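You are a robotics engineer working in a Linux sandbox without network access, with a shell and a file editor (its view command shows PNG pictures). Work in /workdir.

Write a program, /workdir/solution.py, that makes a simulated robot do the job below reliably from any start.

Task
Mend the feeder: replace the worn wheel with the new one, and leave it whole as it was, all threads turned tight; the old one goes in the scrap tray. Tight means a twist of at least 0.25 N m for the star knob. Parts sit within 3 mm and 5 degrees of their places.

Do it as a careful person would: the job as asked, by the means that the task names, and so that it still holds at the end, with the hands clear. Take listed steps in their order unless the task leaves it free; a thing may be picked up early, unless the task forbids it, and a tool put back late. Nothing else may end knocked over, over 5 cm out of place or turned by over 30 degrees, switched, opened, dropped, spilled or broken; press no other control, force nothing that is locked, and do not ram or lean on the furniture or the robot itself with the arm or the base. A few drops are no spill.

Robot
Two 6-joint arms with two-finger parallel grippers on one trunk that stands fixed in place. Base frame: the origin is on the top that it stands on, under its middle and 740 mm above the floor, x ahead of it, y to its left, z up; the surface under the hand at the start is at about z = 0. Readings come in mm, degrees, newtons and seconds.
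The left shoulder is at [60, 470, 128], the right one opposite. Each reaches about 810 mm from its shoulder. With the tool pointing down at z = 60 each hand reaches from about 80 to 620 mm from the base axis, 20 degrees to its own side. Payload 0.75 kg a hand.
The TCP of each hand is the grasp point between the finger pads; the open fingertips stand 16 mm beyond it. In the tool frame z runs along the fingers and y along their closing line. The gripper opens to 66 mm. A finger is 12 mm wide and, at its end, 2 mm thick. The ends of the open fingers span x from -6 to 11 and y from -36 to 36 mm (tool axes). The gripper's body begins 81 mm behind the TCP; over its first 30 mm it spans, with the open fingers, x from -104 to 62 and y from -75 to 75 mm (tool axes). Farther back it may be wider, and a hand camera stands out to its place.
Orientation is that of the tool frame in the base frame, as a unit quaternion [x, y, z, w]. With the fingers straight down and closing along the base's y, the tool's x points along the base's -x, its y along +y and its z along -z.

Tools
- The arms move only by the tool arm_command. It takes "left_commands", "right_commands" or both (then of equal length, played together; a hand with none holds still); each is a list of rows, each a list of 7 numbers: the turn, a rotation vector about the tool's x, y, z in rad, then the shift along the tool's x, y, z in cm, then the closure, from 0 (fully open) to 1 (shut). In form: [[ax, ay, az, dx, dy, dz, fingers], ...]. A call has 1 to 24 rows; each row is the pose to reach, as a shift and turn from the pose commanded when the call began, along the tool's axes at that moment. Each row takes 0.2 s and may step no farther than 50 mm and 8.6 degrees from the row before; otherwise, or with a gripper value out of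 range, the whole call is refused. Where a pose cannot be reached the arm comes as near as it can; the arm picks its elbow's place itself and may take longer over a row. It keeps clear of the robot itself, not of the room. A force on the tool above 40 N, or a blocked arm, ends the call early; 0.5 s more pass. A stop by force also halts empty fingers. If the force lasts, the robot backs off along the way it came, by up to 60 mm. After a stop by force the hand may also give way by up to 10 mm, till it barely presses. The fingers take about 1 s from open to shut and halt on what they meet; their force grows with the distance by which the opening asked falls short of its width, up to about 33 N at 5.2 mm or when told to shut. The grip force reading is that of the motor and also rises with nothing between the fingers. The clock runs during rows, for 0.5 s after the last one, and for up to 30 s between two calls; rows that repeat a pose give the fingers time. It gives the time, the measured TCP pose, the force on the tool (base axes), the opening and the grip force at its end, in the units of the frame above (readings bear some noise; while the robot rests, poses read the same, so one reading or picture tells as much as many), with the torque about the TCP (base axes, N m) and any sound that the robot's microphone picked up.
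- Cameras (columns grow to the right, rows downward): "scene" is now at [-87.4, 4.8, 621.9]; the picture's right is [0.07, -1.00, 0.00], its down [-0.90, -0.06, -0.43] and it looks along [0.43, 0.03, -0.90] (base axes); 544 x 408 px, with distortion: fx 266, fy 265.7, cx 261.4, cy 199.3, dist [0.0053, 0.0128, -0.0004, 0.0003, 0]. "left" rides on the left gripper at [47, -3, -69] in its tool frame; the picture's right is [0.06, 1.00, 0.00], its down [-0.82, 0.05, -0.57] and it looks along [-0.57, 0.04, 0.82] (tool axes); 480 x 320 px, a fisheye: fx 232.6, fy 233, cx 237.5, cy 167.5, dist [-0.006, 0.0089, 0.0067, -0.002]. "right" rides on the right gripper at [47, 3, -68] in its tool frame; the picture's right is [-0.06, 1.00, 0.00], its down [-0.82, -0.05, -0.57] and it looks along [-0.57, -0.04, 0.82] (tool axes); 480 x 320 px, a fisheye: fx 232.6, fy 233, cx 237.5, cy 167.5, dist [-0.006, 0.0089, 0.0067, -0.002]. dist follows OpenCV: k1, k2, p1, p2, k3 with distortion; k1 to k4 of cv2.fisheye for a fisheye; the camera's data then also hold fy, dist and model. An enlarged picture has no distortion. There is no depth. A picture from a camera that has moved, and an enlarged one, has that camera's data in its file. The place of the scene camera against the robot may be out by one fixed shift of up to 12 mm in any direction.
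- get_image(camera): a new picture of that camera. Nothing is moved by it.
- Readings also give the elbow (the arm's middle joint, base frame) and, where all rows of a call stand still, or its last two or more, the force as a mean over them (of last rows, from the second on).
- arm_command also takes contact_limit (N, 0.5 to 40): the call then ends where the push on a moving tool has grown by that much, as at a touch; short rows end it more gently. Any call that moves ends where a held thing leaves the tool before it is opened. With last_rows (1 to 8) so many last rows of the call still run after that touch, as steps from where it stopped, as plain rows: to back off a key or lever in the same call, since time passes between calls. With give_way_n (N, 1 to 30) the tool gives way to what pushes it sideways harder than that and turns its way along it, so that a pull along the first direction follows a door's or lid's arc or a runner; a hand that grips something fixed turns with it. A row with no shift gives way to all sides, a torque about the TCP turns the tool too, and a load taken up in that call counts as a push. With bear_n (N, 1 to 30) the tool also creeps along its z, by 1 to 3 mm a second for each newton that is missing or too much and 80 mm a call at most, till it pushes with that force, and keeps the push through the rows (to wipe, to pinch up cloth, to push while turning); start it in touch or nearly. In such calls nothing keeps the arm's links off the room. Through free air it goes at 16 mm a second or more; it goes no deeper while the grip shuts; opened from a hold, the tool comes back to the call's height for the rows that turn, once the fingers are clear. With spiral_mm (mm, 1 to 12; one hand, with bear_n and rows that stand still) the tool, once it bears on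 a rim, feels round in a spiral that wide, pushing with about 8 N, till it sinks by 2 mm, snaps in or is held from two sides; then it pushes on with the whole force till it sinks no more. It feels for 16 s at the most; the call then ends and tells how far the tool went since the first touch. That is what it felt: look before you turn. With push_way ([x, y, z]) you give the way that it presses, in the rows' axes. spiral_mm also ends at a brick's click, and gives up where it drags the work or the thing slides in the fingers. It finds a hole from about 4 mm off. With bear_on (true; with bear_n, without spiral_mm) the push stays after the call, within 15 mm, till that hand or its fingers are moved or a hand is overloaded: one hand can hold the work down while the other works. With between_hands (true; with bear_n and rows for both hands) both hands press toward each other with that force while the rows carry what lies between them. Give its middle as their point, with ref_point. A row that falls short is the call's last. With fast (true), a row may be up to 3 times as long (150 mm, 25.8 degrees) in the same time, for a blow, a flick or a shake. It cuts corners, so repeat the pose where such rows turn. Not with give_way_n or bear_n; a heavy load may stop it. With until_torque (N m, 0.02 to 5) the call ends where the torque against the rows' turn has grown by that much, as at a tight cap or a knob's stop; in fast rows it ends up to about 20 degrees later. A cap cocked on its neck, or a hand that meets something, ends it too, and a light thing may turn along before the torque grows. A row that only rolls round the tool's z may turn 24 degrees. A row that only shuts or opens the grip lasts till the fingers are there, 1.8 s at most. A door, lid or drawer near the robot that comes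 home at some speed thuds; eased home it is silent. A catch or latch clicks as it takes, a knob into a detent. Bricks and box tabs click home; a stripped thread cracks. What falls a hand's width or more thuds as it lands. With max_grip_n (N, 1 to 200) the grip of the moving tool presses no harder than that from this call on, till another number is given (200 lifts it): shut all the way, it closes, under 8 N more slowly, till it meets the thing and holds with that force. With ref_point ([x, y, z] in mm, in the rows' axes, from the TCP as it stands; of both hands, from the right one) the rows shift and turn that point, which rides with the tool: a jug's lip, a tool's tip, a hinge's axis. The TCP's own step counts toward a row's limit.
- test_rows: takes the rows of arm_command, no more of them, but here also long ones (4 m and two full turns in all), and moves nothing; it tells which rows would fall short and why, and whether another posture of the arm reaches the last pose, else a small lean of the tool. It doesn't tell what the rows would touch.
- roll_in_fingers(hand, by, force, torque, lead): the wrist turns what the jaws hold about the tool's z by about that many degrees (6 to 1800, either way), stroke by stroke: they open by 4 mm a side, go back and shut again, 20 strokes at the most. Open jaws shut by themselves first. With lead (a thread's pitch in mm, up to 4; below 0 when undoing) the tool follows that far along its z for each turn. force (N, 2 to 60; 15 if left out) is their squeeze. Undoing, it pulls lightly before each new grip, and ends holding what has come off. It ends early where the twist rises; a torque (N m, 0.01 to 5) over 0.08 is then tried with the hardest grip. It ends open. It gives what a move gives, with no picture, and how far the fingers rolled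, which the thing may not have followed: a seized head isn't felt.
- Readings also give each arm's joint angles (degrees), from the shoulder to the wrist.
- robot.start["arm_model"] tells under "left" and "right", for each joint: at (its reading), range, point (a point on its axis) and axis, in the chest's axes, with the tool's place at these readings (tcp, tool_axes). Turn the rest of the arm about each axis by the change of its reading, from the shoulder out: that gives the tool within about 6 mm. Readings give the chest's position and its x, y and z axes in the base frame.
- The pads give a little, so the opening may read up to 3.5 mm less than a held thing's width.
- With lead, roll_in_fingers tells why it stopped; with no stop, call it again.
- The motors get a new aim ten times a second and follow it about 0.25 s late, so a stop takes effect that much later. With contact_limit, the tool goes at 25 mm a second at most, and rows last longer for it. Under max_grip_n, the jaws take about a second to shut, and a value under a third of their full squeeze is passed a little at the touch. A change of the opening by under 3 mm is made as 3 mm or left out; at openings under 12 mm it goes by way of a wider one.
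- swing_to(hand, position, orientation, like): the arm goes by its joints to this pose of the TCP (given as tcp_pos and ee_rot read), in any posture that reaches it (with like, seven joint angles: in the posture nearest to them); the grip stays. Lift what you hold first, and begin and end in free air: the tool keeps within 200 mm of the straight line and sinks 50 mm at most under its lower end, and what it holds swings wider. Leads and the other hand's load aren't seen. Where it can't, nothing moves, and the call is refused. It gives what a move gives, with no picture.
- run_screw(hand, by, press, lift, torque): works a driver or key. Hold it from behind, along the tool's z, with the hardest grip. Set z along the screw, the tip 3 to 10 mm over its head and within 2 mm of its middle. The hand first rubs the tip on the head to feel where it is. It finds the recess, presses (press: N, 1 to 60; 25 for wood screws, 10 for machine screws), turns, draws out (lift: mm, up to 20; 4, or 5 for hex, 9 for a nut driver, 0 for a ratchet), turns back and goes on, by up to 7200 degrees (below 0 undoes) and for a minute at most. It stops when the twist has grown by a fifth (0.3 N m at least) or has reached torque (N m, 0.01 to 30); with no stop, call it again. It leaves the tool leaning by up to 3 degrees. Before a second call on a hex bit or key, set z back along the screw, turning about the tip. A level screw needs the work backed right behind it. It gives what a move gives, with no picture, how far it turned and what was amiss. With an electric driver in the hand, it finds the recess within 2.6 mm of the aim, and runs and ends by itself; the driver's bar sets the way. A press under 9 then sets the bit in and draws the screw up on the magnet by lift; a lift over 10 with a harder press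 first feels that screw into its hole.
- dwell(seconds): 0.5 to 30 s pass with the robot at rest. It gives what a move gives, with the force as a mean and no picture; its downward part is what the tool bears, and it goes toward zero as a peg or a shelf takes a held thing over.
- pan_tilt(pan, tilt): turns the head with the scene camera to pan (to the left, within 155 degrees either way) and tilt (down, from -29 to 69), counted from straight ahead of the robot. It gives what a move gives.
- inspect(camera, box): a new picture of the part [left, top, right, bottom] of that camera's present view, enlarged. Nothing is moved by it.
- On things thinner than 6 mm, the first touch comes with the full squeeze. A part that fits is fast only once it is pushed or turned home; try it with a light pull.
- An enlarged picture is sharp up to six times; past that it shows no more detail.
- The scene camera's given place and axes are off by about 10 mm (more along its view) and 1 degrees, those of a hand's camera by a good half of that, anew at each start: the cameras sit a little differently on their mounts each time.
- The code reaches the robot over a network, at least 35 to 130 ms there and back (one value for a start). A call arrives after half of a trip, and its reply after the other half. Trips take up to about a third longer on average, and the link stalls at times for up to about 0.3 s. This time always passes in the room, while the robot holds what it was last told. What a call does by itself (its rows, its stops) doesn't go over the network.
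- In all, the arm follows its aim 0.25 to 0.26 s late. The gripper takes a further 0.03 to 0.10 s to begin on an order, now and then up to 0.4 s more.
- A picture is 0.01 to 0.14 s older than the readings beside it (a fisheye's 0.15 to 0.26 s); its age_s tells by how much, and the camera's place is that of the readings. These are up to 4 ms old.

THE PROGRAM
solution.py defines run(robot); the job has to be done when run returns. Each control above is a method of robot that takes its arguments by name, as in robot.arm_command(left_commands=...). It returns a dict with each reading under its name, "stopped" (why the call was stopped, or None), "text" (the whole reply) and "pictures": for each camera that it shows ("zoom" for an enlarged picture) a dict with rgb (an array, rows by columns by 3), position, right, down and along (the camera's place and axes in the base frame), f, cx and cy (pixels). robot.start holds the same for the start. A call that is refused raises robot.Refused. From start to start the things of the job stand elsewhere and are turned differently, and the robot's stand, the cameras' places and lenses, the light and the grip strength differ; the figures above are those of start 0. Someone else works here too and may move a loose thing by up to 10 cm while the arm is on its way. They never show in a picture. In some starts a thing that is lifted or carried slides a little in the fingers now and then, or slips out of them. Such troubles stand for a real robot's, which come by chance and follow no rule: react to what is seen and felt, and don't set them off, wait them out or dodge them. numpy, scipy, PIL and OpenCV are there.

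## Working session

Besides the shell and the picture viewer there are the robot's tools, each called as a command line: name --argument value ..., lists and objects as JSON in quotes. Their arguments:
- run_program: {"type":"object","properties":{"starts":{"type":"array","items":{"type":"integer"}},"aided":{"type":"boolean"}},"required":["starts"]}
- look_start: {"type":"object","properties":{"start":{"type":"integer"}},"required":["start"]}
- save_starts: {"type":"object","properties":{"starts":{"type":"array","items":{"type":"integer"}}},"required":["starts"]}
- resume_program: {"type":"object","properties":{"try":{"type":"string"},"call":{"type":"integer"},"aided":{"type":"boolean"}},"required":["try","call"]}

Start 0 reads:
time: 0.0
left_tcp_pos: [318.0, 155.0, 274.3]
left_ee_rot: [0.002, 1.0, 0.007, -0.005]
left_force: [0.2, 0.1, -0.9]
left_torque: [-0.02, 0.04, 0.0]
left_finger_gap: 65.9
left_finger_force: 0.0
left_joint angles: [50.7, 11.4, 0.0, 66.4, 0.0, 103.3, 50.5]
left_elbow: [134.0, 379.1, 410.0]
right_tcp_pos: [335.9, -104.2, 235.6]
right_ee_rot: [-0.004, 1.0, -0.007, -0.005]
right_force: [0.0, 0.3, 0.4]
right_torque: [-0.05, -0.01, -0.02]
right_finger_gap: 65.9
right_finger_force: 0.1
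right_joint angles: [53.0, 21.7, 0.0, 58.6, 0.1, 100.8, 52.5]
right_elbow: [159.8, -337.0, 384.9]
chest position: [0.2, 0.2, 128.1]
chest axes: [[1.0, 0.0, 0.0], [0.0, 1.0, 0.0], [0.0, 0.0, 1.0]]
head pan, tilt: [3.8, 64.6]
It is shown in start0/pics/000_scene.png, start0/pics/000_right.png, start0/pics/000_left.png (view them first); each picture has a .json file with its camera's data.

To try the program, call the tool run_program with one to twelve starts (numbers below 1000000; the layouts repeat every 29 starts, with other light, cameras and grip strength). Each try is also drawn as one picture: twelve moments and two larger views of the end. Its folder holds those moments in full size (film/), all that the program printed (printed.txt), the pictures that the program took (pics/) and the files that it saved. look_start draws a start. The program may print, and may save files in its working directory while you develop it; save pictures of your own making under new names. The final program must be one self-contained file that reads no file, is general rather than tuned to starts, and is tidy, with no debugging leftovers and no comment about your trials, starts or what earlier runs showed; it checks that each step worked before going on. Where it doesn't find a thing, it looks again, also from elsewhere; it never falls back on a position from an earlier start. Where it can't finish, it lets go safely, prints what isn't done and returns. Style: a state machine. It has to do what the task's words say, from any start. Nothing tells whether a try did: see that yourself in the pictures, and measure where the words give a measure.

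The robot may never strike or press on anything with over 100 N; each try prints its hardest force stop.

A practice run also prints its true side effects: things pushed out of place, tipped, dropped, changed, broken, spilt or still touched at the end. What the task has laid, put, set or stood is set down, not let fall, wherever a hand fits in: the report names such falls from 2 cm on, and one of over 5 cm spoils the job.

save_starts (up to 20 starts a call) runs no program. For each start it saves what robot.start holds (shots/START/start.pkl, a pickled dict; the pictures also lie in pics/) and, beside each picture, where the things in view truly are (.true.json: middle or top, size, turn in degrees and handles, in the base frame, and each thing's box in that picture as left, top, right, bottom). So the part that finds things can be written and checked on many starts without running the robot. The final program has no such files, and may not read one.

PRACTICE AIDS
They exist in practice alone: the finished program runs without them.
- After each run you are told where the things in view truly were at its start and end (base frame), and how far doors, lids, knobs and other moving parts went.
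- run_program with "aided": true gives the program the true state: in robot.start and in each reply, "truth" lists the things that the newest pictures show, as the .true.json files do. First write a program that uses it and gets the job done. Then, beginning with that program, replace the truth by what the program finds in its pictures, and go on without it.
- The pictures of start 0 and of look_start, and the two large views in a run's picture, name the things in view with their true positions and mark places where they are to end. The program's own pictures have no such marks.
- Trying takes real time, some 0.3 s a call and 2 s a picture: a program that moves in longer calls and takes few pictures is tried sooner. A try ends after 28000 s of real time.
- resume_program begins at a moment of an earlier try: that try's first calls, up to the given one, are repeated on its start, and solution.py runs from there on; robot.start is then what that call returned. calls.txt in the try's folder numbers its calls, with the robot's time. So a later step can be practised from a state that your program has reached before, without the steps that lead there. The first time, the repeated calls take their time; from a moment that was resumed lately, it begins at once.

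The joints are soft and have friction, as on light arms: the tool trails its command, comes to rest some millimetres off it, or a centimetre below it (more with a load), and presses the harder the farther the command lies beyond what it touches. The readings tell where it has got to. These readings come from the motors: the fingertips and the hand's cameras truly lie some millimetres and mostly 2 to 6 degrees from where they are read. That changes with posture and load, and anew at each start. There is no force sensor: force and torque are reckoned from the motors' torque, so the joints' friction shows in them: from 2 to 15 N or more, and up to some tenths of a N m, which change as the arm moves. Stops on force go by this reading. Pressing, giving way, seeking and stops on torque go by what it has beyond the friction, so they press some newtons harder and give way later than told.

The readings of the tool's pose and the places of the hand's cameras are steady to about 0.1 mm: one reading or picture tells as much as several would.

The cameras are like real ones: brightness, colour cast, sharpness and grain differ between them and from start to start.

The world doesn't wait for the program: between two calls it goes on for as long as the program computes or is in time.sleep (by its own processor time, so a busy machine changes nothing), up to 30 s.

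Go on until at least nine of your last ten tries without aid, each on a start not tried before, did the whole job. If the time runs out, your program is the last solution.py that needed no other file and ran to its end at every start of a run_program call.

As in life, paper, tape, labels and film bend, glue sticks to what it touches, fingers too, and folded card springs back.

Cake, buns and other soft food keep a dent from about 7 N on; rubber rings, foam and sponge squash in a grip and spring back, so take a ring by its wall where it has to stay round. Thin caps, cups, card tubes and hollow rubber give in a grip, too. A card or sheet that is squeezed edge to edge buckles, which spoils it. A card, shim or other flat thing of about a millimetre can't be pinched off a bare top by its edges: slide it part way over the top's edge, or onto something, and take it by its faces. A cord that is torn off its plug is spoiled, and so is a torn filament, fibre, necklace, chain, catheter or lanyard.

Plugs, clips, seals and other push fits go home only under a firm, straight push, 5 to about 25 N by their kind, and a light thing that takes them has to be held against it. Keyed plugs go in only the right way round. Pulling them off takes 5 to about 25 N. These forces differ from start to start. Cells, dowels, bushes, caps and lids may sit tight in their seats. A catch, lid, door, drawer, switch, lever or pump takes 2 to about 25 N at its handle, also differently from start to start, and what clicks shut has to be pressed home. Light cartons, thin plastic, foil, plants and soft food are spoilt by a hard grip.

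```bash
cd /workdir; ls -laR . | head -50; cat start0/pics/*.json
```

```text
.:
total 16
drwxr-xr-x  4 agent agent 4096 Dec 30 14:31 .
drwxr-xr-x 22 root  root  4096 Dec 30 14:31 ..
drwxr-xr-x  2 agent agent 4096 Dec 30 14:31 pics
drwxr-xr-x  3 agent agent 4096 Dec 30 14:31 start0

./pics:
total 8
drwxr-xr-x 2 agent agent 4096 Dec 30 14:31 .
drwxr-xr-x 4 agent agent 4096 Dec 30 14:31 ..

./start0:
total 12
drwxr-xr-x 3 agent agent 4096 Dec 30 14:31 .
drwxr-xr-x 4 agent agent 4096 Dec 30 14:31 ..
drwxr-xr-x 2 agent agent 4096 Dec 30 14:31 pics

./start0/pics:
total 788
drwxr-xr-x 2 agent agent   4096 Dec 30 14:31 .
drwxr-xr-x 3 agent agent   4096 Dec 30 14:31 ..
-rw-r--r-- 1 agent agent    268 Jan  1  1970 000_left.json
-rw-r--r-- 1 agent agent 213167 Jan  1  1970 000_left.png
-rw-r--r-- 1 agent agent    273 Jan  1  1970 000_right.json
-rw-r--r-- 1 agent agent 247512 Jan  1  1970 000_right.png
-rw-r--r-- 1 agent agent    269 Jan  1  1970 000_scene.json
-rw-r--r-- 1 agent agent 317193 Jan  1  1970 000_scene.png
{"position": [271.1, 150.5, 343.3], "right": [-0.056, 0.9984, 0.0147], "down": [0.8233, 0.0379, 0.5664], "along": [0.5648, 0.0438, -0.824], "f": 232.6, "cx": 237.5, "cy": 167.5, "fy": 233.0, "dist": [-0.006, 0.0089, 0.0067, -0.002], "model": "fisheye", "age_s": 0.197}{"position": [289.0, -102.1, 304.9], "right": [0.0528, 0.9985, -0.0159], "down": [0.8239, -0.0345, 0.5657], "along": [0.5643, -0.0429, -0.8244], "f": 232.6, "cx": 237.5, "cy": 167.5, "fy": 233.0, "dist": [-0.006, 0.0089, 0.0067, -0.002], "model": "fisheye", "age_s": 0.177}{"position": [-87.4, 4.8, 621.9], "right": [0.0664, -0.9978, 0.0], "down": [-0.9017, -0.06, -0.4283], "along": [0.4273, 0.0284, -0.9036], "f": 266.0, "cx": 261.4, "cy": 199.3, "fy": 265.7, "dist": [0.0053, 0.0128, -0.0004, 0.0003, 0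], "model": "radial", "age_s": 0.103}
```

View /workdir/start0/pics/000_scene.png

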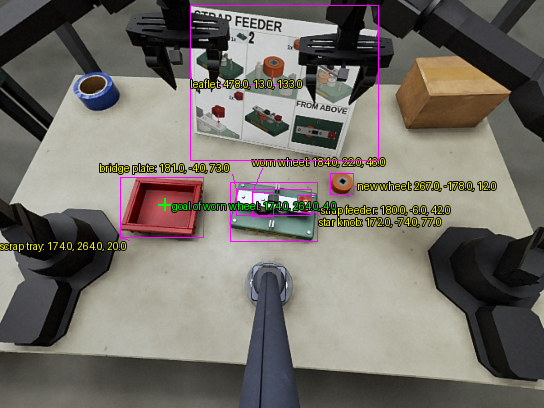

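View /workdir/start0/pics/000_right.png

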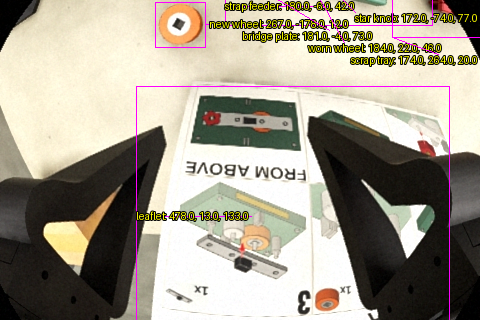

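View /workdir/start0/pics/000_left.png

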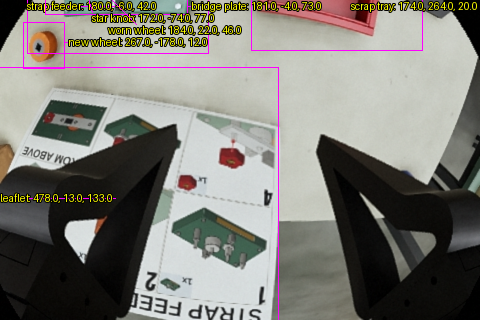

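save_starts --starts '[0,1,2,3,4,5,6,7,8,9,10,11,12,13,14,15,16,17,18,19]'

```text
shots/0: start.pkl, pics/000_scene.true.json, pics/000_right.true.json, pics/000_left.true.json
shots/1: start.pkl, pics/000_scene.true.json, pics/000_right.true.json, pics/000_left.true.json
shots/2: start.pkl, pics/000_scene.true.json, pics/000_right.true.json, pics/000_left.true.json
shots/3: start.pkl, pics/000_scene.true.json, pics/000_right.true.json, pics/000_left.true.json
shots/4: start.pkl, pics/000_scene.true.json, pics/000_right.true.json, pics/000_left.true.json
shots/5: start.pkl, pics/000_scene.true.json, pics/000_right.true.json, pics/000_left.true.json
shots/6: start.pkl, pics/000_scene.true.json, pics/000_right.true.json, pics/000_left.true.json
shots/7: start.pkl, pics/000_scene.true.json, pics/000_right.true.json, pics/000_left.true.json
shots/8: start.pkl, pics/000_scene.true.json, pics/000_right.true.json, pics/000_left.true.json
shots/9: start.pkl, pics/000_scene.true.json, pics/000_right.true.json, pics/000_left.true.json
shots/10: start.pkl, pics/000_scene.true.json, pics/000_right.true.json, pics/000_left.true.json
shots/11: start.pkl, pics/000_scene.true.json, pics/000_right.true.json, pics/000_left.true.json
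shots/12: start.pkl, pics/000_scene.true.json, pics/000_right.true.json, pics/000_left.true.json
shots/13: start.pkl, pics/000_scene.true.json, pics/000_right.true.json, pics/000_left.true.json
shots/14: start.pkl, pics/000_scene.true.json, pics/000_right.true.json, pics/000_left.true.json
shots/15: start.pkl, pics/000_scene.true.json, pics/000_right.true.json, pics/000_left.true.json
shots/16: start.pkl, pics/000_scene.true.json, pics/000_right.true.json, pics/000_left.true.json
shots/17: start.pkl, pics/000_scene.true.json, pics/000_right.true.json, pics/000_left.true.json
shots/18: start.pkl, pics/000_scene.true.json, pics/000_right.true.json, pics/000_left.true.json
shots/19: start.pkl, pics/000_scene.true.json, pics/000_right.true.json, pics/000_left.true.json
```

```bash
cd /workdir; nproc; free -g; python3 -c "import cv2, scipy, numpy; print(cv2.__version__, scipy.__version__, numpy.__version__)"; python3 --version; pip list 2>/dev/null | head -50
```

```text
2
               total        used        free      shared  buff/cache   available
Mem:               3           0           3           0           0           3
Swap:              0           0           0
4.12.0 1.16.1 2.3.5
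Python 3.13.15
```

```bash
cd /workdir; cat shots/0/pics/000_scene.true.json; echo; python3 -c "
import pickle
s=pickle.load(open('shots/0/start.pkl','rb'))
for k,v in s.items():
    if k=='pictures':
        for c,p in v.items(): print(c,{a:(b if a!='rgb' else b.shape) for a,b in p.items()})
    else: print(k,':',v)
"
```

```text
{"time_s": 0.0, "things": [{"name": "strap feeder", "centre": [180.0, -6.0, 42.0], "size": [200.0, 120.0, 83.0], "yaw": -97.0, "tilt": 0, "foot_top_z": [0.0, 84.0], "box": [230, 182, 317, 241]}, {"name": "new wheel", "centre": [267.0, -178.0, 12.0], "size": [52.0, 52.0, 24.0], "yaw": -40.0, "tilt": 0, "foot_top_z": [0.0, 24.0], "box": [330, 173, 353, 194]}, {"name": "bridge plate", "centre": [181.0, -4.0, 73.0], "size": [172.0, 32.0, 26.0], "yaw": -97.0, "tilt": 0, "foot_top_z": [60.0, 86.0], "box": [236, 189, 311, 215]}, {"name": "star knob", "centre": [172.0, -74.0, 77.0], "size": [38.0, 38.0, 20.0], "yaw": -97.0, "tilt": 0, "foot_top_z": [67.0, 87.0], "box": [297, 195, 315, 212]}, {"name": "worn wheel", "centre": [184.0, 22.0, 46.0], "size": [52.0, 52.0, 24.0], "yaw": -97.0, "tilt": 0, "foot_top_z": [34.0, 58.0], "box": [252, 192, 273, 216]}, {"name": "scrap tray", "top": [174.0, 264.0, 4.0], "size": [138.0, 108.0], "yaw": -91.0}, {"name": "leaflet", "centre": [478.0, 13.0, 133.0], "size": [420.0, 193.0, 265.0], "yaw": -100.0, "tilt": 0, "foot_top_z": [0.0, 265.0], "box": [190, 5, 378, 160]}, {"name": "scrap tray", "centre": [174.0, 264.0, 20.0], "size": [170.0, 140.0, 40.0], "yaw": -91.0, "tilt": 0, "foot_top_z": [0.0, 40.0], "handles": [[175.0, 343.0, 34.0], [172.0, 185.0, 34.0]], "box": [120, 177, 203, 237]}]}
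stopped : None
text : time: 0.0
left_tcp_pos: [318.0, 155.0, 274.3]
left_ee_rot: [0.002, 1.0, 0.007, -0.005]
left_force: [0.2, 0.1, -0.9]
left_torque: [-0.02, 0.04, 0.0]
left_finger_gap: 65.9
left_finger_force: 0.0
left_joint angles: [50.7, 11.4, 0.0, 66.4, 0.0, 103.3, 50.5]
left_elbow: [134.0, 379.1, 410.0]
right_tcp_pos: [335.9, -104.2, 235.6]
right_ee_rot: [-0.004, 1.0, -0.007, -0.005]
right_force: [0.0, 0.3, 0.4]
right_torque: [-0.05, -0.01, -0.02]
right_finger_gap: 65.9
right_finger_force: 0.1
right_joint angles: [53.0, 21.7, 0.0, 58.6, 0.1, 100.8, 52.5]
right_elbow: [159.8, -337.0, 384.9]
chest position: [0.2, 0.2, 128.1]
chest axes: [[1.0, 0.0, 0.0], [0.0, 1.0, 0.0], [0.0, 0.0, 1.0]]
head pan, tilt: [3.8, 64.6]
time : 0.0
left_tcp_pos : [318.0, 155.0, 274.3]
left_ee_rot : [0.002, 1.0, 0.007, -0.005]
left_force : [0.2, 0.1, -0.9]
left_torque : [-0.02, 0.04, 0.0]
left_finger_gap : 65.9
left_finger_force : 0.0
left_joint angles : [50.7, 11.4, 0.0, 66.4, 0.0, 103.3, 50.5]
left_elbow : [134.0, 379.1, 410.0]
right_tcp_pos : [335.9, -104.2, 235.6]
right_ee_rot : [-0.004, 1.0, -0.007, -0.005]
right_force : [0.0, 0.3, 0.4]
right_torque : [-0.05, -0.01, -0.02]
right_finger_gap : 65.9
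right_finger_force : 0.1
right_joint angles : [53.0, 21.7, 0.0, 58.6, 0.1, 100.8, 52.5]
right_elbow : [159.8, -337.0, 384.9]
chest position : [0.2, 0.2, 128.1]
chest axes : [[1.0, 0.0, 0.0], [0.0, 1.0, 0.0], [0.0, 0.0, 1.0]]
head pan, tilt : [3.8, 64.6]
scene {'position': array([-87.4,   4.8, 621.9]), 'right': array([ 0.0664, -0.9978,  0.    ]), 'down': array([-0.9017, -0.06  , -0.4283]), 'along': array([ 0.4273,  0.0284, -0.9036]), 'f': 266.0, 'cx': 261.4, 'cy': 199.3, 'fy': 265.7, 'dist': array([ 0.0053,  0.0128, -0.0004,  0.0003,  0.    ]), 'model': 'radial', 'age_s': 0.103, 'rgb': (408, 544, 3)}
right {'position': array([ 289. , -102.1,  304.9]), 'right': array([ 0.0528,  0.9985, -0.0159]), 'down': array([ 0.8239, -0.0345,  0.5657]), 'along': array([ 0.5643, -0.0429, -0.8244]), 'f': 232.6, 'cx': 237.5, 'cy': 167.5, 'fy': 233.0, 'dist': array([-0.006 ,  0.0089,  0.0067, -0.002 ]), 'model': 'fisheye', 'age_s': 0.177, 'rgb': (320, 480, 3)}
left {'position': array([271.1, 150.5, 343.3]), 'right': array([-0.056 ,  0.9984,  0.0147]), 'down': array([0.8233, 0.0379, 0.5664]), 'along': array([ 0.5648,  0.0438, -0.824 ]), 'f': 232.6, 'cx': 237.5, 'cy': 167.5, 'fy': 233.0, 'dist': array([-0.006 ,  0.0089,  0.0067, -0.002 ]), 'model': 'fisheye', 'age_s': 0.197, 'rgb': (320, 480, 3)}
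arm_model : {'left': {'at': [50.7, 11.38, 0.01, 66.43, -0.02, 103.26, 50.49], 'range': [[-175.0, 175.0], [-104.0, 70.0], [0.0, 0.0], [2.0, 178.0], [-175.0, 175.0], [-105.0, 126.0], [-175.0, 175.0]], 'point': [[60.0, 470.0, -48.0], [60.0, 470.0, 0.0], [60.0, 470.0, 0.0], [134.5, 379.0, 282.4], [258.3, 227.8, 324.6], [320.2, 152.1, 345.7], [319.0, 153.6, 241.0]], 'axis': [[0.0, 0.0, -1.0], [0.7738, 0.6334, 0.0], [0.0, 0.0, 0.0], [0.7738, 0.6334, 0.0], [-0.6191, 0.7564, -0.2111], [0.7738, 0.6335, 0.0003], [0.0116, -0.0146, 0.9998]], 'slides': [False, False, False, False, False, False, False], 'tcp': [318.0, 155.0, 146.0], 'tool_axes': [[-0.9999, 0.0028, 0.0108], [0.0029, 0.9999, 0.0146], [-0.0108, 0.0146, -0.9998]]}, 'right': {'at': [52.97, 21.71, 0.0, 58.57, 0.05, 100.8, 52.47], 'range': [[-175.0, 175.0], [-104.0, 70.0], [0.0, 0.0], [2.0, 178.0], [-175.0, 175.0], [-105.0, 126.0], [-175.0, 175.0]], 'point': [[60.0, -470.0, -48.0], [60.0, -470.0, 0.0], [60.0, -470.0, 0.0], [160.2, -337.2, 256.7], [278.9, -179.9, 290.5], [338.2, -101.2, 307.4], [337.0, -102.7, 202.6]], 'axis': [[0.0, 0.0, 1.0], [-0.7983, 0.6022, 0.0], [0.0, 0.0, 0.0], [-0.7983, 0.6022, 0.0], [0.5936, 0.7869, 0.1688], [-0.7984, 0.6021, 0.0009], [-0.012, -0.0145, -0.9998]], 'slides': [False, False, False, False, False, False, False], 'tcp': [335.9, -104.1, 107.7], 'tool_axes': [[-0.9999, -0.008, 0.0113], [-0.0082, 0.9999, -0.0144], [-0.0112, -0.0145, -0.9998]]}}
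```

save_starts --starts '[20,21,22,23,24,25,26,27,28]'

```text
shots/20: start.pkl, pics/000_scene.true.json, pics/000_right.true.json, pics/000_left.true.json
shots/21: start.pkl, pics/000_scene.true.json, pics/000_right.true.json, pics/000_left.true.json
shots/22: start.pkl, pics/000_scene.true.json, pics/000_right.true.json, pics/000_left.true.json
shots/23: start.pkl, pics/000_scene.true.json, pics/000_right.true.json, pics/000_left.true.json
shots/24: start.pkl, pics/000_scene.true.json, pics/000_right.true.json, pics/000_left.true.json
shots/25: start.pkl, pics/000_scene.true.json, pics/000_right.true.json, pics/000_left.true.json
shots/26: start.pkl, pics/000_scene.true.json, pics/000_right.true.json, pics/000_left.true.json
shots/27: start.pkl, pics/000_scene.true.json, pics/000_right.true.json, pics/000_left.true.json
shots/28: start.pkl, pics/000_scene.true.json, pics/000_right.true.json, pics/000_left.true.json
```

```bash
cd /workdir; python3 -c "
import json,pickle
for i in range(29):
    t=json.load(open(f'shots/{i}/pics/000_scene.true.json'))['things']
    s=pickle.load(open(f'shots/{i}/start.pkl','rb'))
    print(i,' | '.join(f\"{x['name'][:7]} {[int(v) for v in x['centre']]} {int(x['yaw'])} {[int(v) for v in x['size']] if x['name'] in ('strap feeder','bridge plate','new wheel') else ''}\" for x in t if 'centre' in x))
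    print('      ',s['left_tcp_pos'],s['right_tcp_pos'],s['head pan, tilt'],s['pictures']['scene']['position'], s['chest position'])
"
python3 -c "
import cv2,numpy as np
ims=[cv2.imread(f'/workdir/shots/{i}/pics/000_scene.png') for i in range(29)]
print(set(i.shape for i in ims))
for k in range(0,29,12):
    sub=ims[k:k+12]
    while len(sub)<12: sub.append(np.zeros_like(ims[0]))
    cv2.imwrite(f'/tmp/m{k}.png',np.vstack([np.hstack(sub[j:j+4]) for j in range(0,12,4)]))
"
```

```text
0 strap f [180, -6, 42] -97 [200, 120, 83] | new whe [267, -178, 12] -40 [52, 52, 24] | bridge  [181, -4, 73] -97 [172, 32, 26] | star kn [172, -74, 77] -97  | worn wh [184, 22, 46] -97  | leaflet [478, 13, 133] -100  | scrap t [174, 264, 20] -91 
       [318.0, 155.0, 274.3] [335.9, -104.2, 235.6] [3.8, 64.6] [-87.4   4.8 621.9] [0.2, 0.2, 128.1]
1 strap f [346, -7, 42] -85 [200, 120, 83] | new whe [237, -209, 12] -149 [52, 52, 24] | bridge  [346, -5, 73] -85 [172, 32, 26] | star kn [353, -75, 77] -85  | worn wh [344, 21, 46] -85  | scrap t [147, 194, 20] -83  | leaflet [578, -40, 133] -91 
       [326.8, 133.1, 235.6] [311.4, -166.6, 236.1] [-9.5, 64.1] [-87.3 -12.2 622.7] [0.1, -0.1, 128.0]
2 strap f [229, -100, 42] -94 [200, 120, 83] | new whe [188, -271, 12] -33 [52, 52, 24] | bridge  [230, -98, 73] -94 [172, 32, 26] | star kn [224, -168, 77] -94  | worn wh [232, -72, 46] -94  | tape ro [550, 455, 24] 0  | supplie [540, -575, 65] -86  | leaflet [437, -110, 133] -92 
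       [396.2, 471.4, 286.9] [340.8, -401.3, 294.3] [-12.7, 51.9] [-70.3 -20.1 640.3] [-0.1, -0.2, 128.0]
3 strap f [180, -68, 42] -68 [200, 120, 83] | new whe [137, -321, 12] 84 [52, 52, 24] | bridge  [180, -66, 73] -68 [172, 32, 26] | star kn [206, -131, 77] -68  | worn wh [170, -42, 46] -68  | leaflet [499, -109, 133] -81  | scrap t [181, 214, 20] -118  | supplie [540, -575, 65] -86 
       [286.8, 29.3, 257.1] [301.7, -326.5, 311.8] [-9.0, 65.6] [-89.8 -11.1 620.7] [-0.2, -0.0, 128.0]
4 strap f [194, 83, 42] -118 [200, 120, 83] | new whe [260, -137, 12] -46 [52, 52, 24] | bridge  [195, 85, 73] -118 [172, 32, 26] | star kn [163, 23, 77] -118  | worn wh [207, 108, 46] -118  | scrap t [236, 354, 20] -117  | leaflet [531, 154, 133] -81 
       [296.9, 332.0, 308.9] [286.3, -20.0, 234.1] [27.9, 68.8] [-101.9   30.7  617. ] [0.1, 0.1, 128.0]
5 strap f [203, -139, 42] -96 [200, 120, 83] | new whe [412, -341, 12] -161 [52, 52, 24] | bridge  [203, -137, 73] -96 [172, 32, 26] | star kn [196, -207, 77] -96  | worn wh [206, -111, 46] -96  | tape ro [600, 455, 24] 0  | supplie [590, -575, 65] -86  | leaflet [521, -49, 133] -96 
       [396.2, 468.3, 282.5] [320.6, -389.5, 289.3] [-18.9, 54.5] [-76.3 -28.6 636.2] [0.2, 0.2, 128.0]
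6 strap f [157, -19, 42] -106 [200, 120, 83] | new whe [376, -182, 12] -146 [52, 52, 24] | bridge  [157, -17, 73] -106 [172, 32, 26] | star kn [138, -84, 77] -106  | worn wh [164, 8, 46] -106  | leaflet [533, 92, 133] -84  | scrap t [215, 290, 20] -88 
       [339.0, 99.1, 235.3] [329.0, -127.2, 235.5] [5.1, 62.8] [-84.5   6.7 624.2] [-0.0, -0.1, 128.1]
7 strap f [263, -103, 42] -107 [200, 120, 83] | new whe [123, -124, 12] 118 [52, 52, 24] | bridge  [264, -101, 73] -107 [172, 32, 26] | star kn [244, -168, 77] -107  | worn wh [271, -76, 46] -107  | leaflet [478, -50, 133] -94  | scrap t [136, 130, 20] -92  | supplie [540, -575, 65] -86 
       [285.8, 29.9, 234.0] [367.2, -321.4, 287.1] [-13.1, 58.7] [-80.  -18.6 629.9] [-0.1, -0.1, 127.9]
8 strap f [329, -7, 42] -114 [200, 120, 83] | new whe [314, -200, 12] 25 [52, 52, 24] | bridge  [330, -5, 73] -114 [172, 32, 26] | star kn [302, -70, 77] -114  | worn wh [341, 18, 46] -114  | scrap t [351, 217, 20] -97  | leaflet [557, 66, 133] -87 
       [324.6, 141.5, 279.9] [330.2, -121.3, 235.6] [-8.3, 51.8] [-68.8 -13.2 640.5] [-0.1, -0.1, 128.1]
9 strap f [193, 51, 42] -122 [200, 120, 83] | new whe [225, -154, 12] -57 [52, 52, 24] | bridge  [194, 53, 73] -122 [172, 32, 26] | star kn [158, -7, 77] -122  | worn wh [208, 75, 46] -122  | leaflet [491, -34, 133] -93  | scrap t [273, 308, 20] -89 
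       [319.5, 270.9, 293.7] [346.0, -63.3, 235.1] [13.0, 62.4] [-85.6  17.2 624.8] [-0.1, 0.2, 128.1]
10 strap f [183, -31, 42] -40 [200, 120, 83] | new whe [283, -201, 12] 3 [52, 52, 24] | bridge  [181, -29, 73] -40 [172, 32, 26] | star kn [235, -75, 77] -40  | worn wh [162, -12, 46] -40  | leaflet [505, -128, 133] -101  | scrap t [260, 235, 20] -86 
       [343.9, 77.0, 234.7] [304.8, -178.9, 276.8] [6.2, 65.3] [-88.7   7.7 621.1] [0.2, -0.0, 127.8]
11 strap f [329, 21, 42] -62 [200, 120, 83] | new whe [150, 40, 12] -136 [52, 52, 24] | bridge  [328, 23, 73] -62 [172, 32, 26] | star kn [361, -39, 77] -62  | worn wh [315, 46, 46] -62  | leaflet [563, -75, 133] -90  | scrap t [242, 309, 20] -94  | tape ro [600, 555, 24] 0 
       [399.4, 295.0, 236.0] [340.4, -88.8, 234.9] [9.6, 56.7] [-76.1  14.2 632.8] [0.1, -0.1, 127.9]
12 strap f [141, -49, 42] -91 [200, 120, 83] | new whe [279, -1, 12] -61 [52, 52, 24] | bridge  [141, -47, 73] -91 [172, 32, 26] | star kn [139, -117, 77] -91  | worn wh [141, -21, 46] -91  | leaflet [449, -53, 133] -95  | scrap t [222, 254, 20] -69 
       [337.0, 104.7, 258.3] [323.4, -140.6, 271.6] [-0.7, 68.8] [-94.3  -0.8 616.9] [-0.1, 0.0, 127.9]
13 strap f [307, -45, 42] -41 [200, 120, 83] | new whe [229, -342, 12] 88 [52, 52, 24] | bridge  [305, -44, 73] -41 [172, 32, 26] | star kn [358, -90, 77] -41  | worn wh [286, -27, 46] -41  | leaflet [548, 10, 133] -91  | scrap t [237, 241, 20] -101  | supplie [590, -525, 65] -86 
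       [340.9, 92.4, 234.3] [391.9, -266.6, 236.5] [-5.6, 58.2] [-77.4  -8.1 630.7] [0.1, 0.0, 127.8]
14 strap f [203, -33, 42] -169 [200, 120, 83] | new whe [268, -175, 12] -52 [52, 52, 24] | bridge  [205, -33, 73] -169 [172, 32, 26] | star kn [136, -46, 77] -169  | worn wh [230, -28, 46] -169  | leaflet [510, 96, 133] -94  | scrap t [223, 247, 20] -67 
       [332.0, 120.1, 259.3] [316.4, -157.6, 273.6] [2.4, 61.8] [-82.7   3.3 625.6] [0.2, 0.0, 128.1]
15 strap f [151, 1, 42] -98 [200, 120, 83] | new whe [87, -287, 12] 175 [52, 52, 24] | bridge  [151, 3, 73] -98 [172, 32, 26] | star kn [141, -67, 77] -98  | worn wh [155, 28, 46] -98  | leaflet [416, -157, 133] -106  | scrap t [267, 228, 20] -79 
       [331.9, 120.1, 235.6] [323.2, -141.0, 236.0] [-4.8, 68.8] [-94.5  -5.5 616.9] [-0.1, 0.0, 128.1]
16 strap f [309, -83, 42] -82 [200, 120, 83] | new whe [171, -200, 12] -146 [52, 52, 24] | bridge  [309, -81, 73] -82 [172, 32, 26] | star kn [319, -150, 77] -82  | worn wh [305, -55, 46] -82  | leaflet [545, -111, 133] -94  | scrap t [220, 197, 20] -71  | supplie [590, -575, 65] -86 
       [286.8, 26.9, 234.1] [403.3, -288.2, 236.3] [-4.5, 60.3] [-80.5  -6.3 627.7] [-0.0, -0.1, 128.1]
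17 strap f [199, -47, 42] -53 [200, 120, 83] | new whe [206, -353, 12] -17 [52, 52, 24] | bridge  [198, -45, 73] -53 [172, 32, 26] | star kn [240, -101, 77] -53  | worn wh [182, -24, 46] -53  | leaflet [476, -105, 133] -87  | scrap t [151, 204, 20] -123  | supplie [490, -575, 65] -86 
       [349.9, 47.7, 234.2] [333.7, -252.2, 237.6] [-6.4, 64.9] [-88.1  -8.1 621.6] [0.0, -0.0, 128.0]
18 strap f [225, -100, 42] -81 [200, 120, 83] | new whe [198, -342, 12] 13 [52, 52, 24] | bridge  [224, -98, 73] -81 [172, 32, 26] | star kn [236, -167, 77] -81  | worn wh [220, -73, 46] -81  | scrap t [219, 155, 20] -113  | leaflet [516, -74, 133] -94  | supplie [590, -575, 65] -86 
       [287.5, 9.1, 234.1] [267.0, -359.8, 278.9] [3.0, 54.1] [-71.2   4.7 636.8] [0.2, -0.2, 128.0]
19 strap f [344, -48, 42] -98 [200, 120, 83] | new whe [117, -198, 12] 3 [52, 52, 24] | bridge  [344, -46, 73] -98 [172, 32, 26] | star kn [334, -115, 77] -98  | worn wh [348, -20, 46] -98  | leaflet [552, -9, 133] -86  | scrap t [243, 232, 20] -111  | supplie [590, -425, 65] -86 
       [344.4, 78.2, 234.8] [319.6, -148.3, 235.9] [14.9, 66.3] [-92.4  18.1 619.8] [0.0, 0.0, 128.2]
20 strap f [158, -161, 42] -176 [200, 120, 83] | new whe [276, -356, 12] -38 [52, 52, 24] | bridge  [160, -161, 73] -176 [172, 32, 26] | star kn [90, -166, 77] -176  | worn wh [186, -159, 46] -176  | supplie [590, -575, 65] -86  | tape ro [600, 455, 24] 0  | leaflet [515, -132, 133] -84  | scrap t [264, 155, 20] -71 
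       [395.0, 468.9, 231.4] [404.5, -442.2, 237.5] [-15.2, 60.3] [-83.1 -20.9 627.7] [-0.1, 0.1, 128.0]
21 strap f [261, -45, 42] -103 [200, 120, 83] | new whe [108, -159, 12] 144 [52, 52, 24] | bridge  [261, -43, 73] -103 [172, 32, 26] | star kn [246, -111, 77] -103  | worn wh [267, -18, 46] -103  | leaflet [486, -52, 133] -82  | scrap t [232, 188, 20] -115 
       [337.7, 103.3, 268.1] [305.6, -177.3, 236.7] [-2.0, 62.1] [-83.2  -2.7 625.2] [-0.1, 0.0, 128.2]
22 strap f [213, -57, 42] -102 [200, 120, 83] | new whe [199, -257, 12] 134 [52, 52, 24] | bridge  [214, -55, 73] -102 [172, 32, 26] | star kn [200, -123, 77] -102  | worn wh [219, -29, 46] -102  | leaflet [461, -189, 133] -82  | scrap t [142, 187, 20] -76 
       [346.9, 62.3, 234.2] [299.6, -292.5, 326.7] [-6.7, 65.7] [-89.6  -8.2 620.5] [0.1, -0.0, 128.0]
23 strap f [285, 10, 42] -50 [200, 120, 83] | new whe [126, -103, 12] -2 [52, 52, 24] | bridge  [284, 11, 73] -50 [172, 32, 26] | star kn [328, -42, 77] -50  | worn wh [267, 31, 46] -50  | scrap t [231, 269, 20] -88  | leaflet [534, 13, 133] -84 
       [302.8, 182.4, 236.4] [337.9, -97.4, 235.1] [11.4, 63.4] [-86.8  14.8 623.4] [-0.1, 0.1, 128.0]
24 strap f [193, -33, 42] -100 [200, 120, 83] | new whe [259, -213, 12] -26 [52, 52, 24] | bridge  [193, -31, 73] -100 [172, 32, 26] | star kn [181, -100, 77] -100  | worn wh [198, -5, 46] -100  | leaflet [465, -118, 133] -76  | scrap t [204, 267, 20] -86 
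       [340.3, 93.6, 234.6] [320.9, -145.6, 235.8] [11.1, 63.9] [-87.3  14.2 622.9] [0.0, 0.1, 127.9]
25 strap f [263, -31, 42] -120 [200, 120, 83] | new whe [241, -298, 12] -160 [52, 52, 24] | bridge  [264, -29, 73] -120 [172, 32, 26] | star kn [229, -90, 77] -120  | worn wh [278, -7, 46] -120  | leaflet [561, 15, 133] -88  | scrap t [254, 247, 20] -115 
       [346.5, 63.9, 234.6] [316.9, -155.7, 236.4] [1.3, 49.6] [-65.    2.1 644. ] [0.1, -0.1, 128.1]
26 strap f [149, -79, 42] -108 [200, 120, 83] | new whe [348, 38, 12] -100 [52, 52, 24] | bridge  [150, -77, 73] -108 [172, 32, 26] | star kn [128, -144, 77] -108  | worn wh [158, -52, 46] -108  | leaflet [516, 71, 133] -95  | scrap t [220, 257, 20] -80 
       [329.6, 128.0, 265.9] [318.7, -152.5, 273.4] [0.6, 64.6] [-87.2   0.8 621.9] [0.1, 0.1, 128.1]
27 strap f [196, -36, 42] -100 [200, 120, 83] | new whe [203, -249, 12] 85 [52, 52, 24] | bridge  [196, -34, 73] -100 [172, 32, 26] | star kn [184, -103, 77] -100  | worn wh [201, -8, 46] -100  | scrap t [252, 225, 20] -85  | leaflet [518, 25, 133] -82 
       [278.6, 76.1, 285.2] [298.4, -189.1, 277.1] [-1.2, 64.0] [-86.3  -1.4 622.7] [-0.0, -0.1, 127.9]
28 strap f [303, -67, 42] -76 [200, 120, 83] | new whe [86, 50, 12] -101 [52, 52, 24] | bridge  [302, -65, 73] -76 [172, 32, 26] | star kn [319, -133, 77] -76  | worn wh [296, -39, 46] -76  | leaflet [514, 38, 133] -91  | scrap t [237, 302, 20] -83 
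       [332.9, 116.8, 235.2] [332.8, -115.3, 235.3] [8.9, 60.5] [-81.6  12.3 627.4] [-0.1, -0.1, 128.0]
{(408, 544, 3)}
```

View /tmp/m0.png

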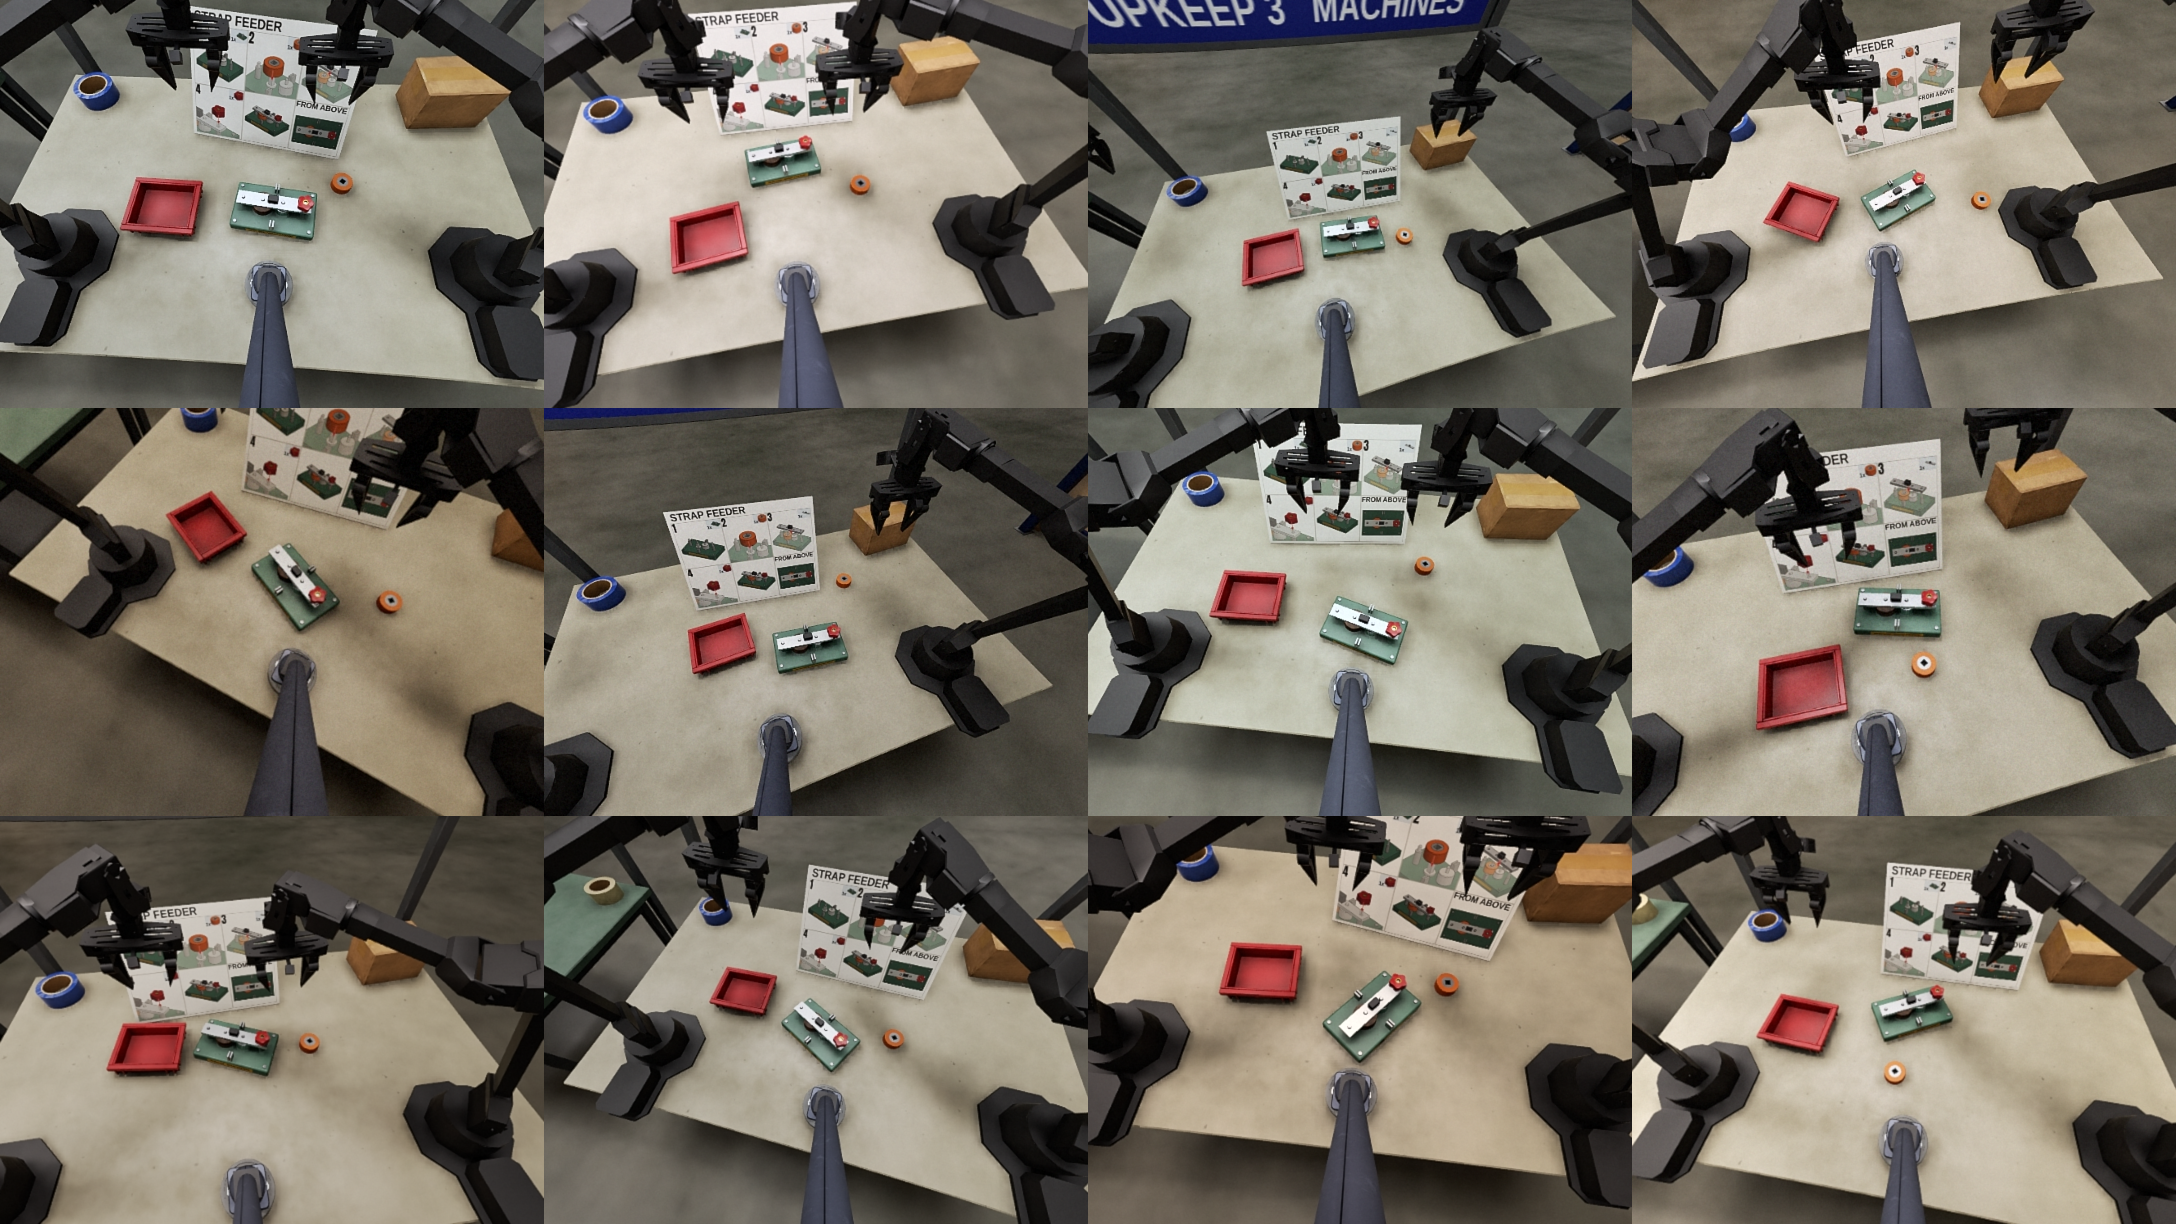

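```bash
cd /workdir; cat > solution.py <<'EOF'
import numpy as np, cv2
def run(robot):
    def z(name, box):
        r = robot.inspect(camera="scene", box=box)
        p = r["pictures"]["zoom"]
        print(name, {k:(v if k!='rgb' else v.shape) for k,v in p.items()})
        print(r["text"])
    z("leaflet",[660-480+0,95,330,215])
    z("feeder",[225,205,305,265])
    z("wheel",[295,215,340,255])
    z("l1",[175,120,265,180])
    z("l2",[235,115,325,175])
    z("l3",[180,160,270,222])
    z("l4",[235,155,325,215])
EOF
```

```text
(no output)
```

run_program --starts '[2]'

```text
start 2: the program ran to its end; ended at 0 s after 7 calls; force stops 0; side effects: none; picture: runs/003_start2/film.png
truly, at the start (base frame, mm): strap feeder middle [229.0, -100.0, 42.0], turned -94.0 degrees; new wheel middle [188.0, -271.0, 12.0], turned -33.0 degrees; bridge plate middle [230.0, -98.0, 73.0], turned -94.0 degrees; star knob middle [224.0, -168.0, 77.0], turned -94.0 degrees; worn wheel middle [232.0, -72.0, 46.0], turned -94.0 degrees; scrap tray top [213.0, 149.0, 4.0], turned -88.0 degrees; tape roll middle [550.0, 455.0, 24.0], turned 0.0 degrees; supplies carton middle [540.0, -575.0, 65.0], turned -86.0 degrees; leaflet middle [437.0, -110.0, 133.0], turned -92.0 degrees
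truly, at the end (base frame, mm): strap feeder middle [229.0, -100.0, 42.0], turned -94.0 degrees; new wheel middle [188.0, -271.0, 12.0], turned -33.0 degrees; bridge plate middle [230.0, -98.0, 73.0], turned -94.0 degrees; star knob middle [224.0, -168.0, 77.0], turned -94.0 degrees; worn wheel middle [232.0, -72.0, 46.0], turned -94.0 degrees; scrap tray top [213.0, 149.0, 4.0], turned -88.0 degrees; tape roll middle [550.0, 455.0, 24.0], turned 0.0 degrees; supplies carton middle [540.0, -575.0, 65.0], turned -86.0 degrees; leaflet middle [437.0, -110.0, 133.0], turned -92.0 degrees
leaflet {'position': array([-70.3, -20.1, 640.3]), 'right': array([-0.2195, -0.9756,  0.    ]), 'down': array([-0.7676,  0.1727, -0.6172]), 'along': array([ 0.6021, -0.1355, -0.7868]), 'f': 705.7, 'cx': 293.7, 'cy': 355.8, 'age_s': 0.133, 'rgb': (410, 544, 3)}
3.42 times; it has an f, cx and cy of its own
feeder {'position': array([-70.3, -20.1, 640.3]), 'right': array([-0.2195, -0.9756,  0.    ]), 'down': array([-0.7676,  0.1727, -0.6172]), 'along': array([ 0.6021, -0.1355, -0.7868]), 'f': 1403.4, 'cx': 247.4, 'cy': -38.4, 'age_s': 0.136, 'rgb': (410, 544, 3)}
6.80 times; it has an f, cx and cy of its own
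wheel {'position': array([-70.3, -20.1, 640.3]), 'right': array([-0.2195, -0.9756,  0.    ]), 'down': array([-0.7676,  0.1727, -0.6172]), 'along': array([ 0.6021, -0.1355, -0.7868]), 'f': 2111.3, 'cx': -301.1, 'cy': -160.7, 'age_s': 0.14, 'rgb': (410, 544, 3)}
10.23 times; it has an f, cx and cy of its own
l1 {'position': array([-70.3, -20.1, 640.3]), 'right': array([-0.2195, -0.9756,  0.    ]), 'down': array([-0.7676,  0.1727, -0.6172]), 'along': array([ 0.6021, -0.1355, -0.7868]), 'f': 1249.3, 'cx': 522.4, 'cy': 502.9, 'age_s': 0.133, 'rgb': (410, 544, 3)}
6.05 times; it has an f, cx and cy of its own
l2 {'position': array([-70.3, -20.1, 640.3]), 'right': array([-0.2195, -0.9756,  0.    ]), 'down': array([-0.7676,  0.1727, -0.6172]), 'along': array([ 0.6021, -0.1355, -0.7868]), 'f': 1249.3, 'cx': 159.5, 'cy': 533.0, 'age_s': 0.137, 'rgb': (410, 544, 3)}
6.05 times; it has an f, cx and cy of its own
l3 {'position': array([-70.3, -20.1, 640.3]), 'right': array([-0.2195, -0.9756,  0.    ]), 'down': array([-0.7676,  0.1727, -0.6172]), 'along': array([ 0.6021, -0.1355, -0.7868]), 'f': 1249.3, 'cx': 492.0, 'cy': 254.9, 'age_s': 0.13, 'rgb': (410, 544, 3)}
6.05 times; it has an f, cx and cy of its own
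l4 {'position': array([-70.3, -20.1, 640.3]), 'right': array([-0.2195, -0.9756,  0.    ]), 'down': array([-0.7676,  0.1727, -0.6172]), 'along': array([ 0.6021, -0.1355, -0.7868]), 'f': 1249.3, 'cx': 159.5, 'cy': 291.3, 'age_s': 0.123, 'rgb': (410, 544, 3)}
6.05 times; it has an f, cx and cy of its own
```

```bash
cd /workdir; ls runs/003_start2 runs/003_start2/pics runs/003_start2/film; cat runs/003_start2/calls.txt; cat > mont.py <<'EOF'
import sys,cv2,numpy as np
out=sys.argv[1]; cols=int(sys.argv[2]); fs=sys.argv[3:]
ims=[cv2.imread(f) for f in fs]
h=max(i.shape[0] for i in ims); w=max(i.shape[1] for i in ims)
P=[]
for f,i in zip(fs,ims):
    c=np.zeros((h,w,3),np.uint8); c[:i.shape[0],:i.shape[1]]=i
    cv2.putText(c,'/'.join(f.split('/')[-3:]).replace('pics/','')[-40:],(3,12),0,0.4,(0,0,0),3); cv2.putText(c,'/'.join(f.split('/')[-3:]).replace('pics/','')[-40:],(3,12),0,0.4,(0,255,255),1)
    P.append(c)
while len(P)%cols: P.append(np.zeros((h,w,3),np.uint8))
cv2.imwrite(out,np.vstack([np.hstack(P[j:j+cols]) for j in range(0,len(P),cols)]))
EOF
python3 mont.py /tmp/a.png 3 runs/003_start2/pics/*zoom*.png
```

```text
runs/003_start2:
calls.txt
film
film.png
pics
printed.txt
solution.py

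runs/003_start2/film:
00_0s.png
01_0s.png
02_0s.png
03_0s.png
04_0s.png
05_0s.png
06_0s.png
07_0s.png
08_0s.png
09_0s.png
10_0s.png
11_0s.png

runs/003_start2/pics:
000_left.json
000_left.png
000_right.json
000_right.png
000_scene.json
000_scene.png
001_zoom.json
001_zoom.png
002_zoom.json
002_zoom.png
003_zoom.json
003_zoom.png
004_zoom.json
004_zoom.png
005_zoom.json
005_zoom.png
006_zoom.json
006_zoom.png
007_zoom.json
007_zoom.png
1 0.0 s inspect
2 0.1 s inspect
3 0.2 s inspect
4 0.2 s inspect
5 0.3 s inspect
6 0.4 s inspect
7 0.4 s inspect
```

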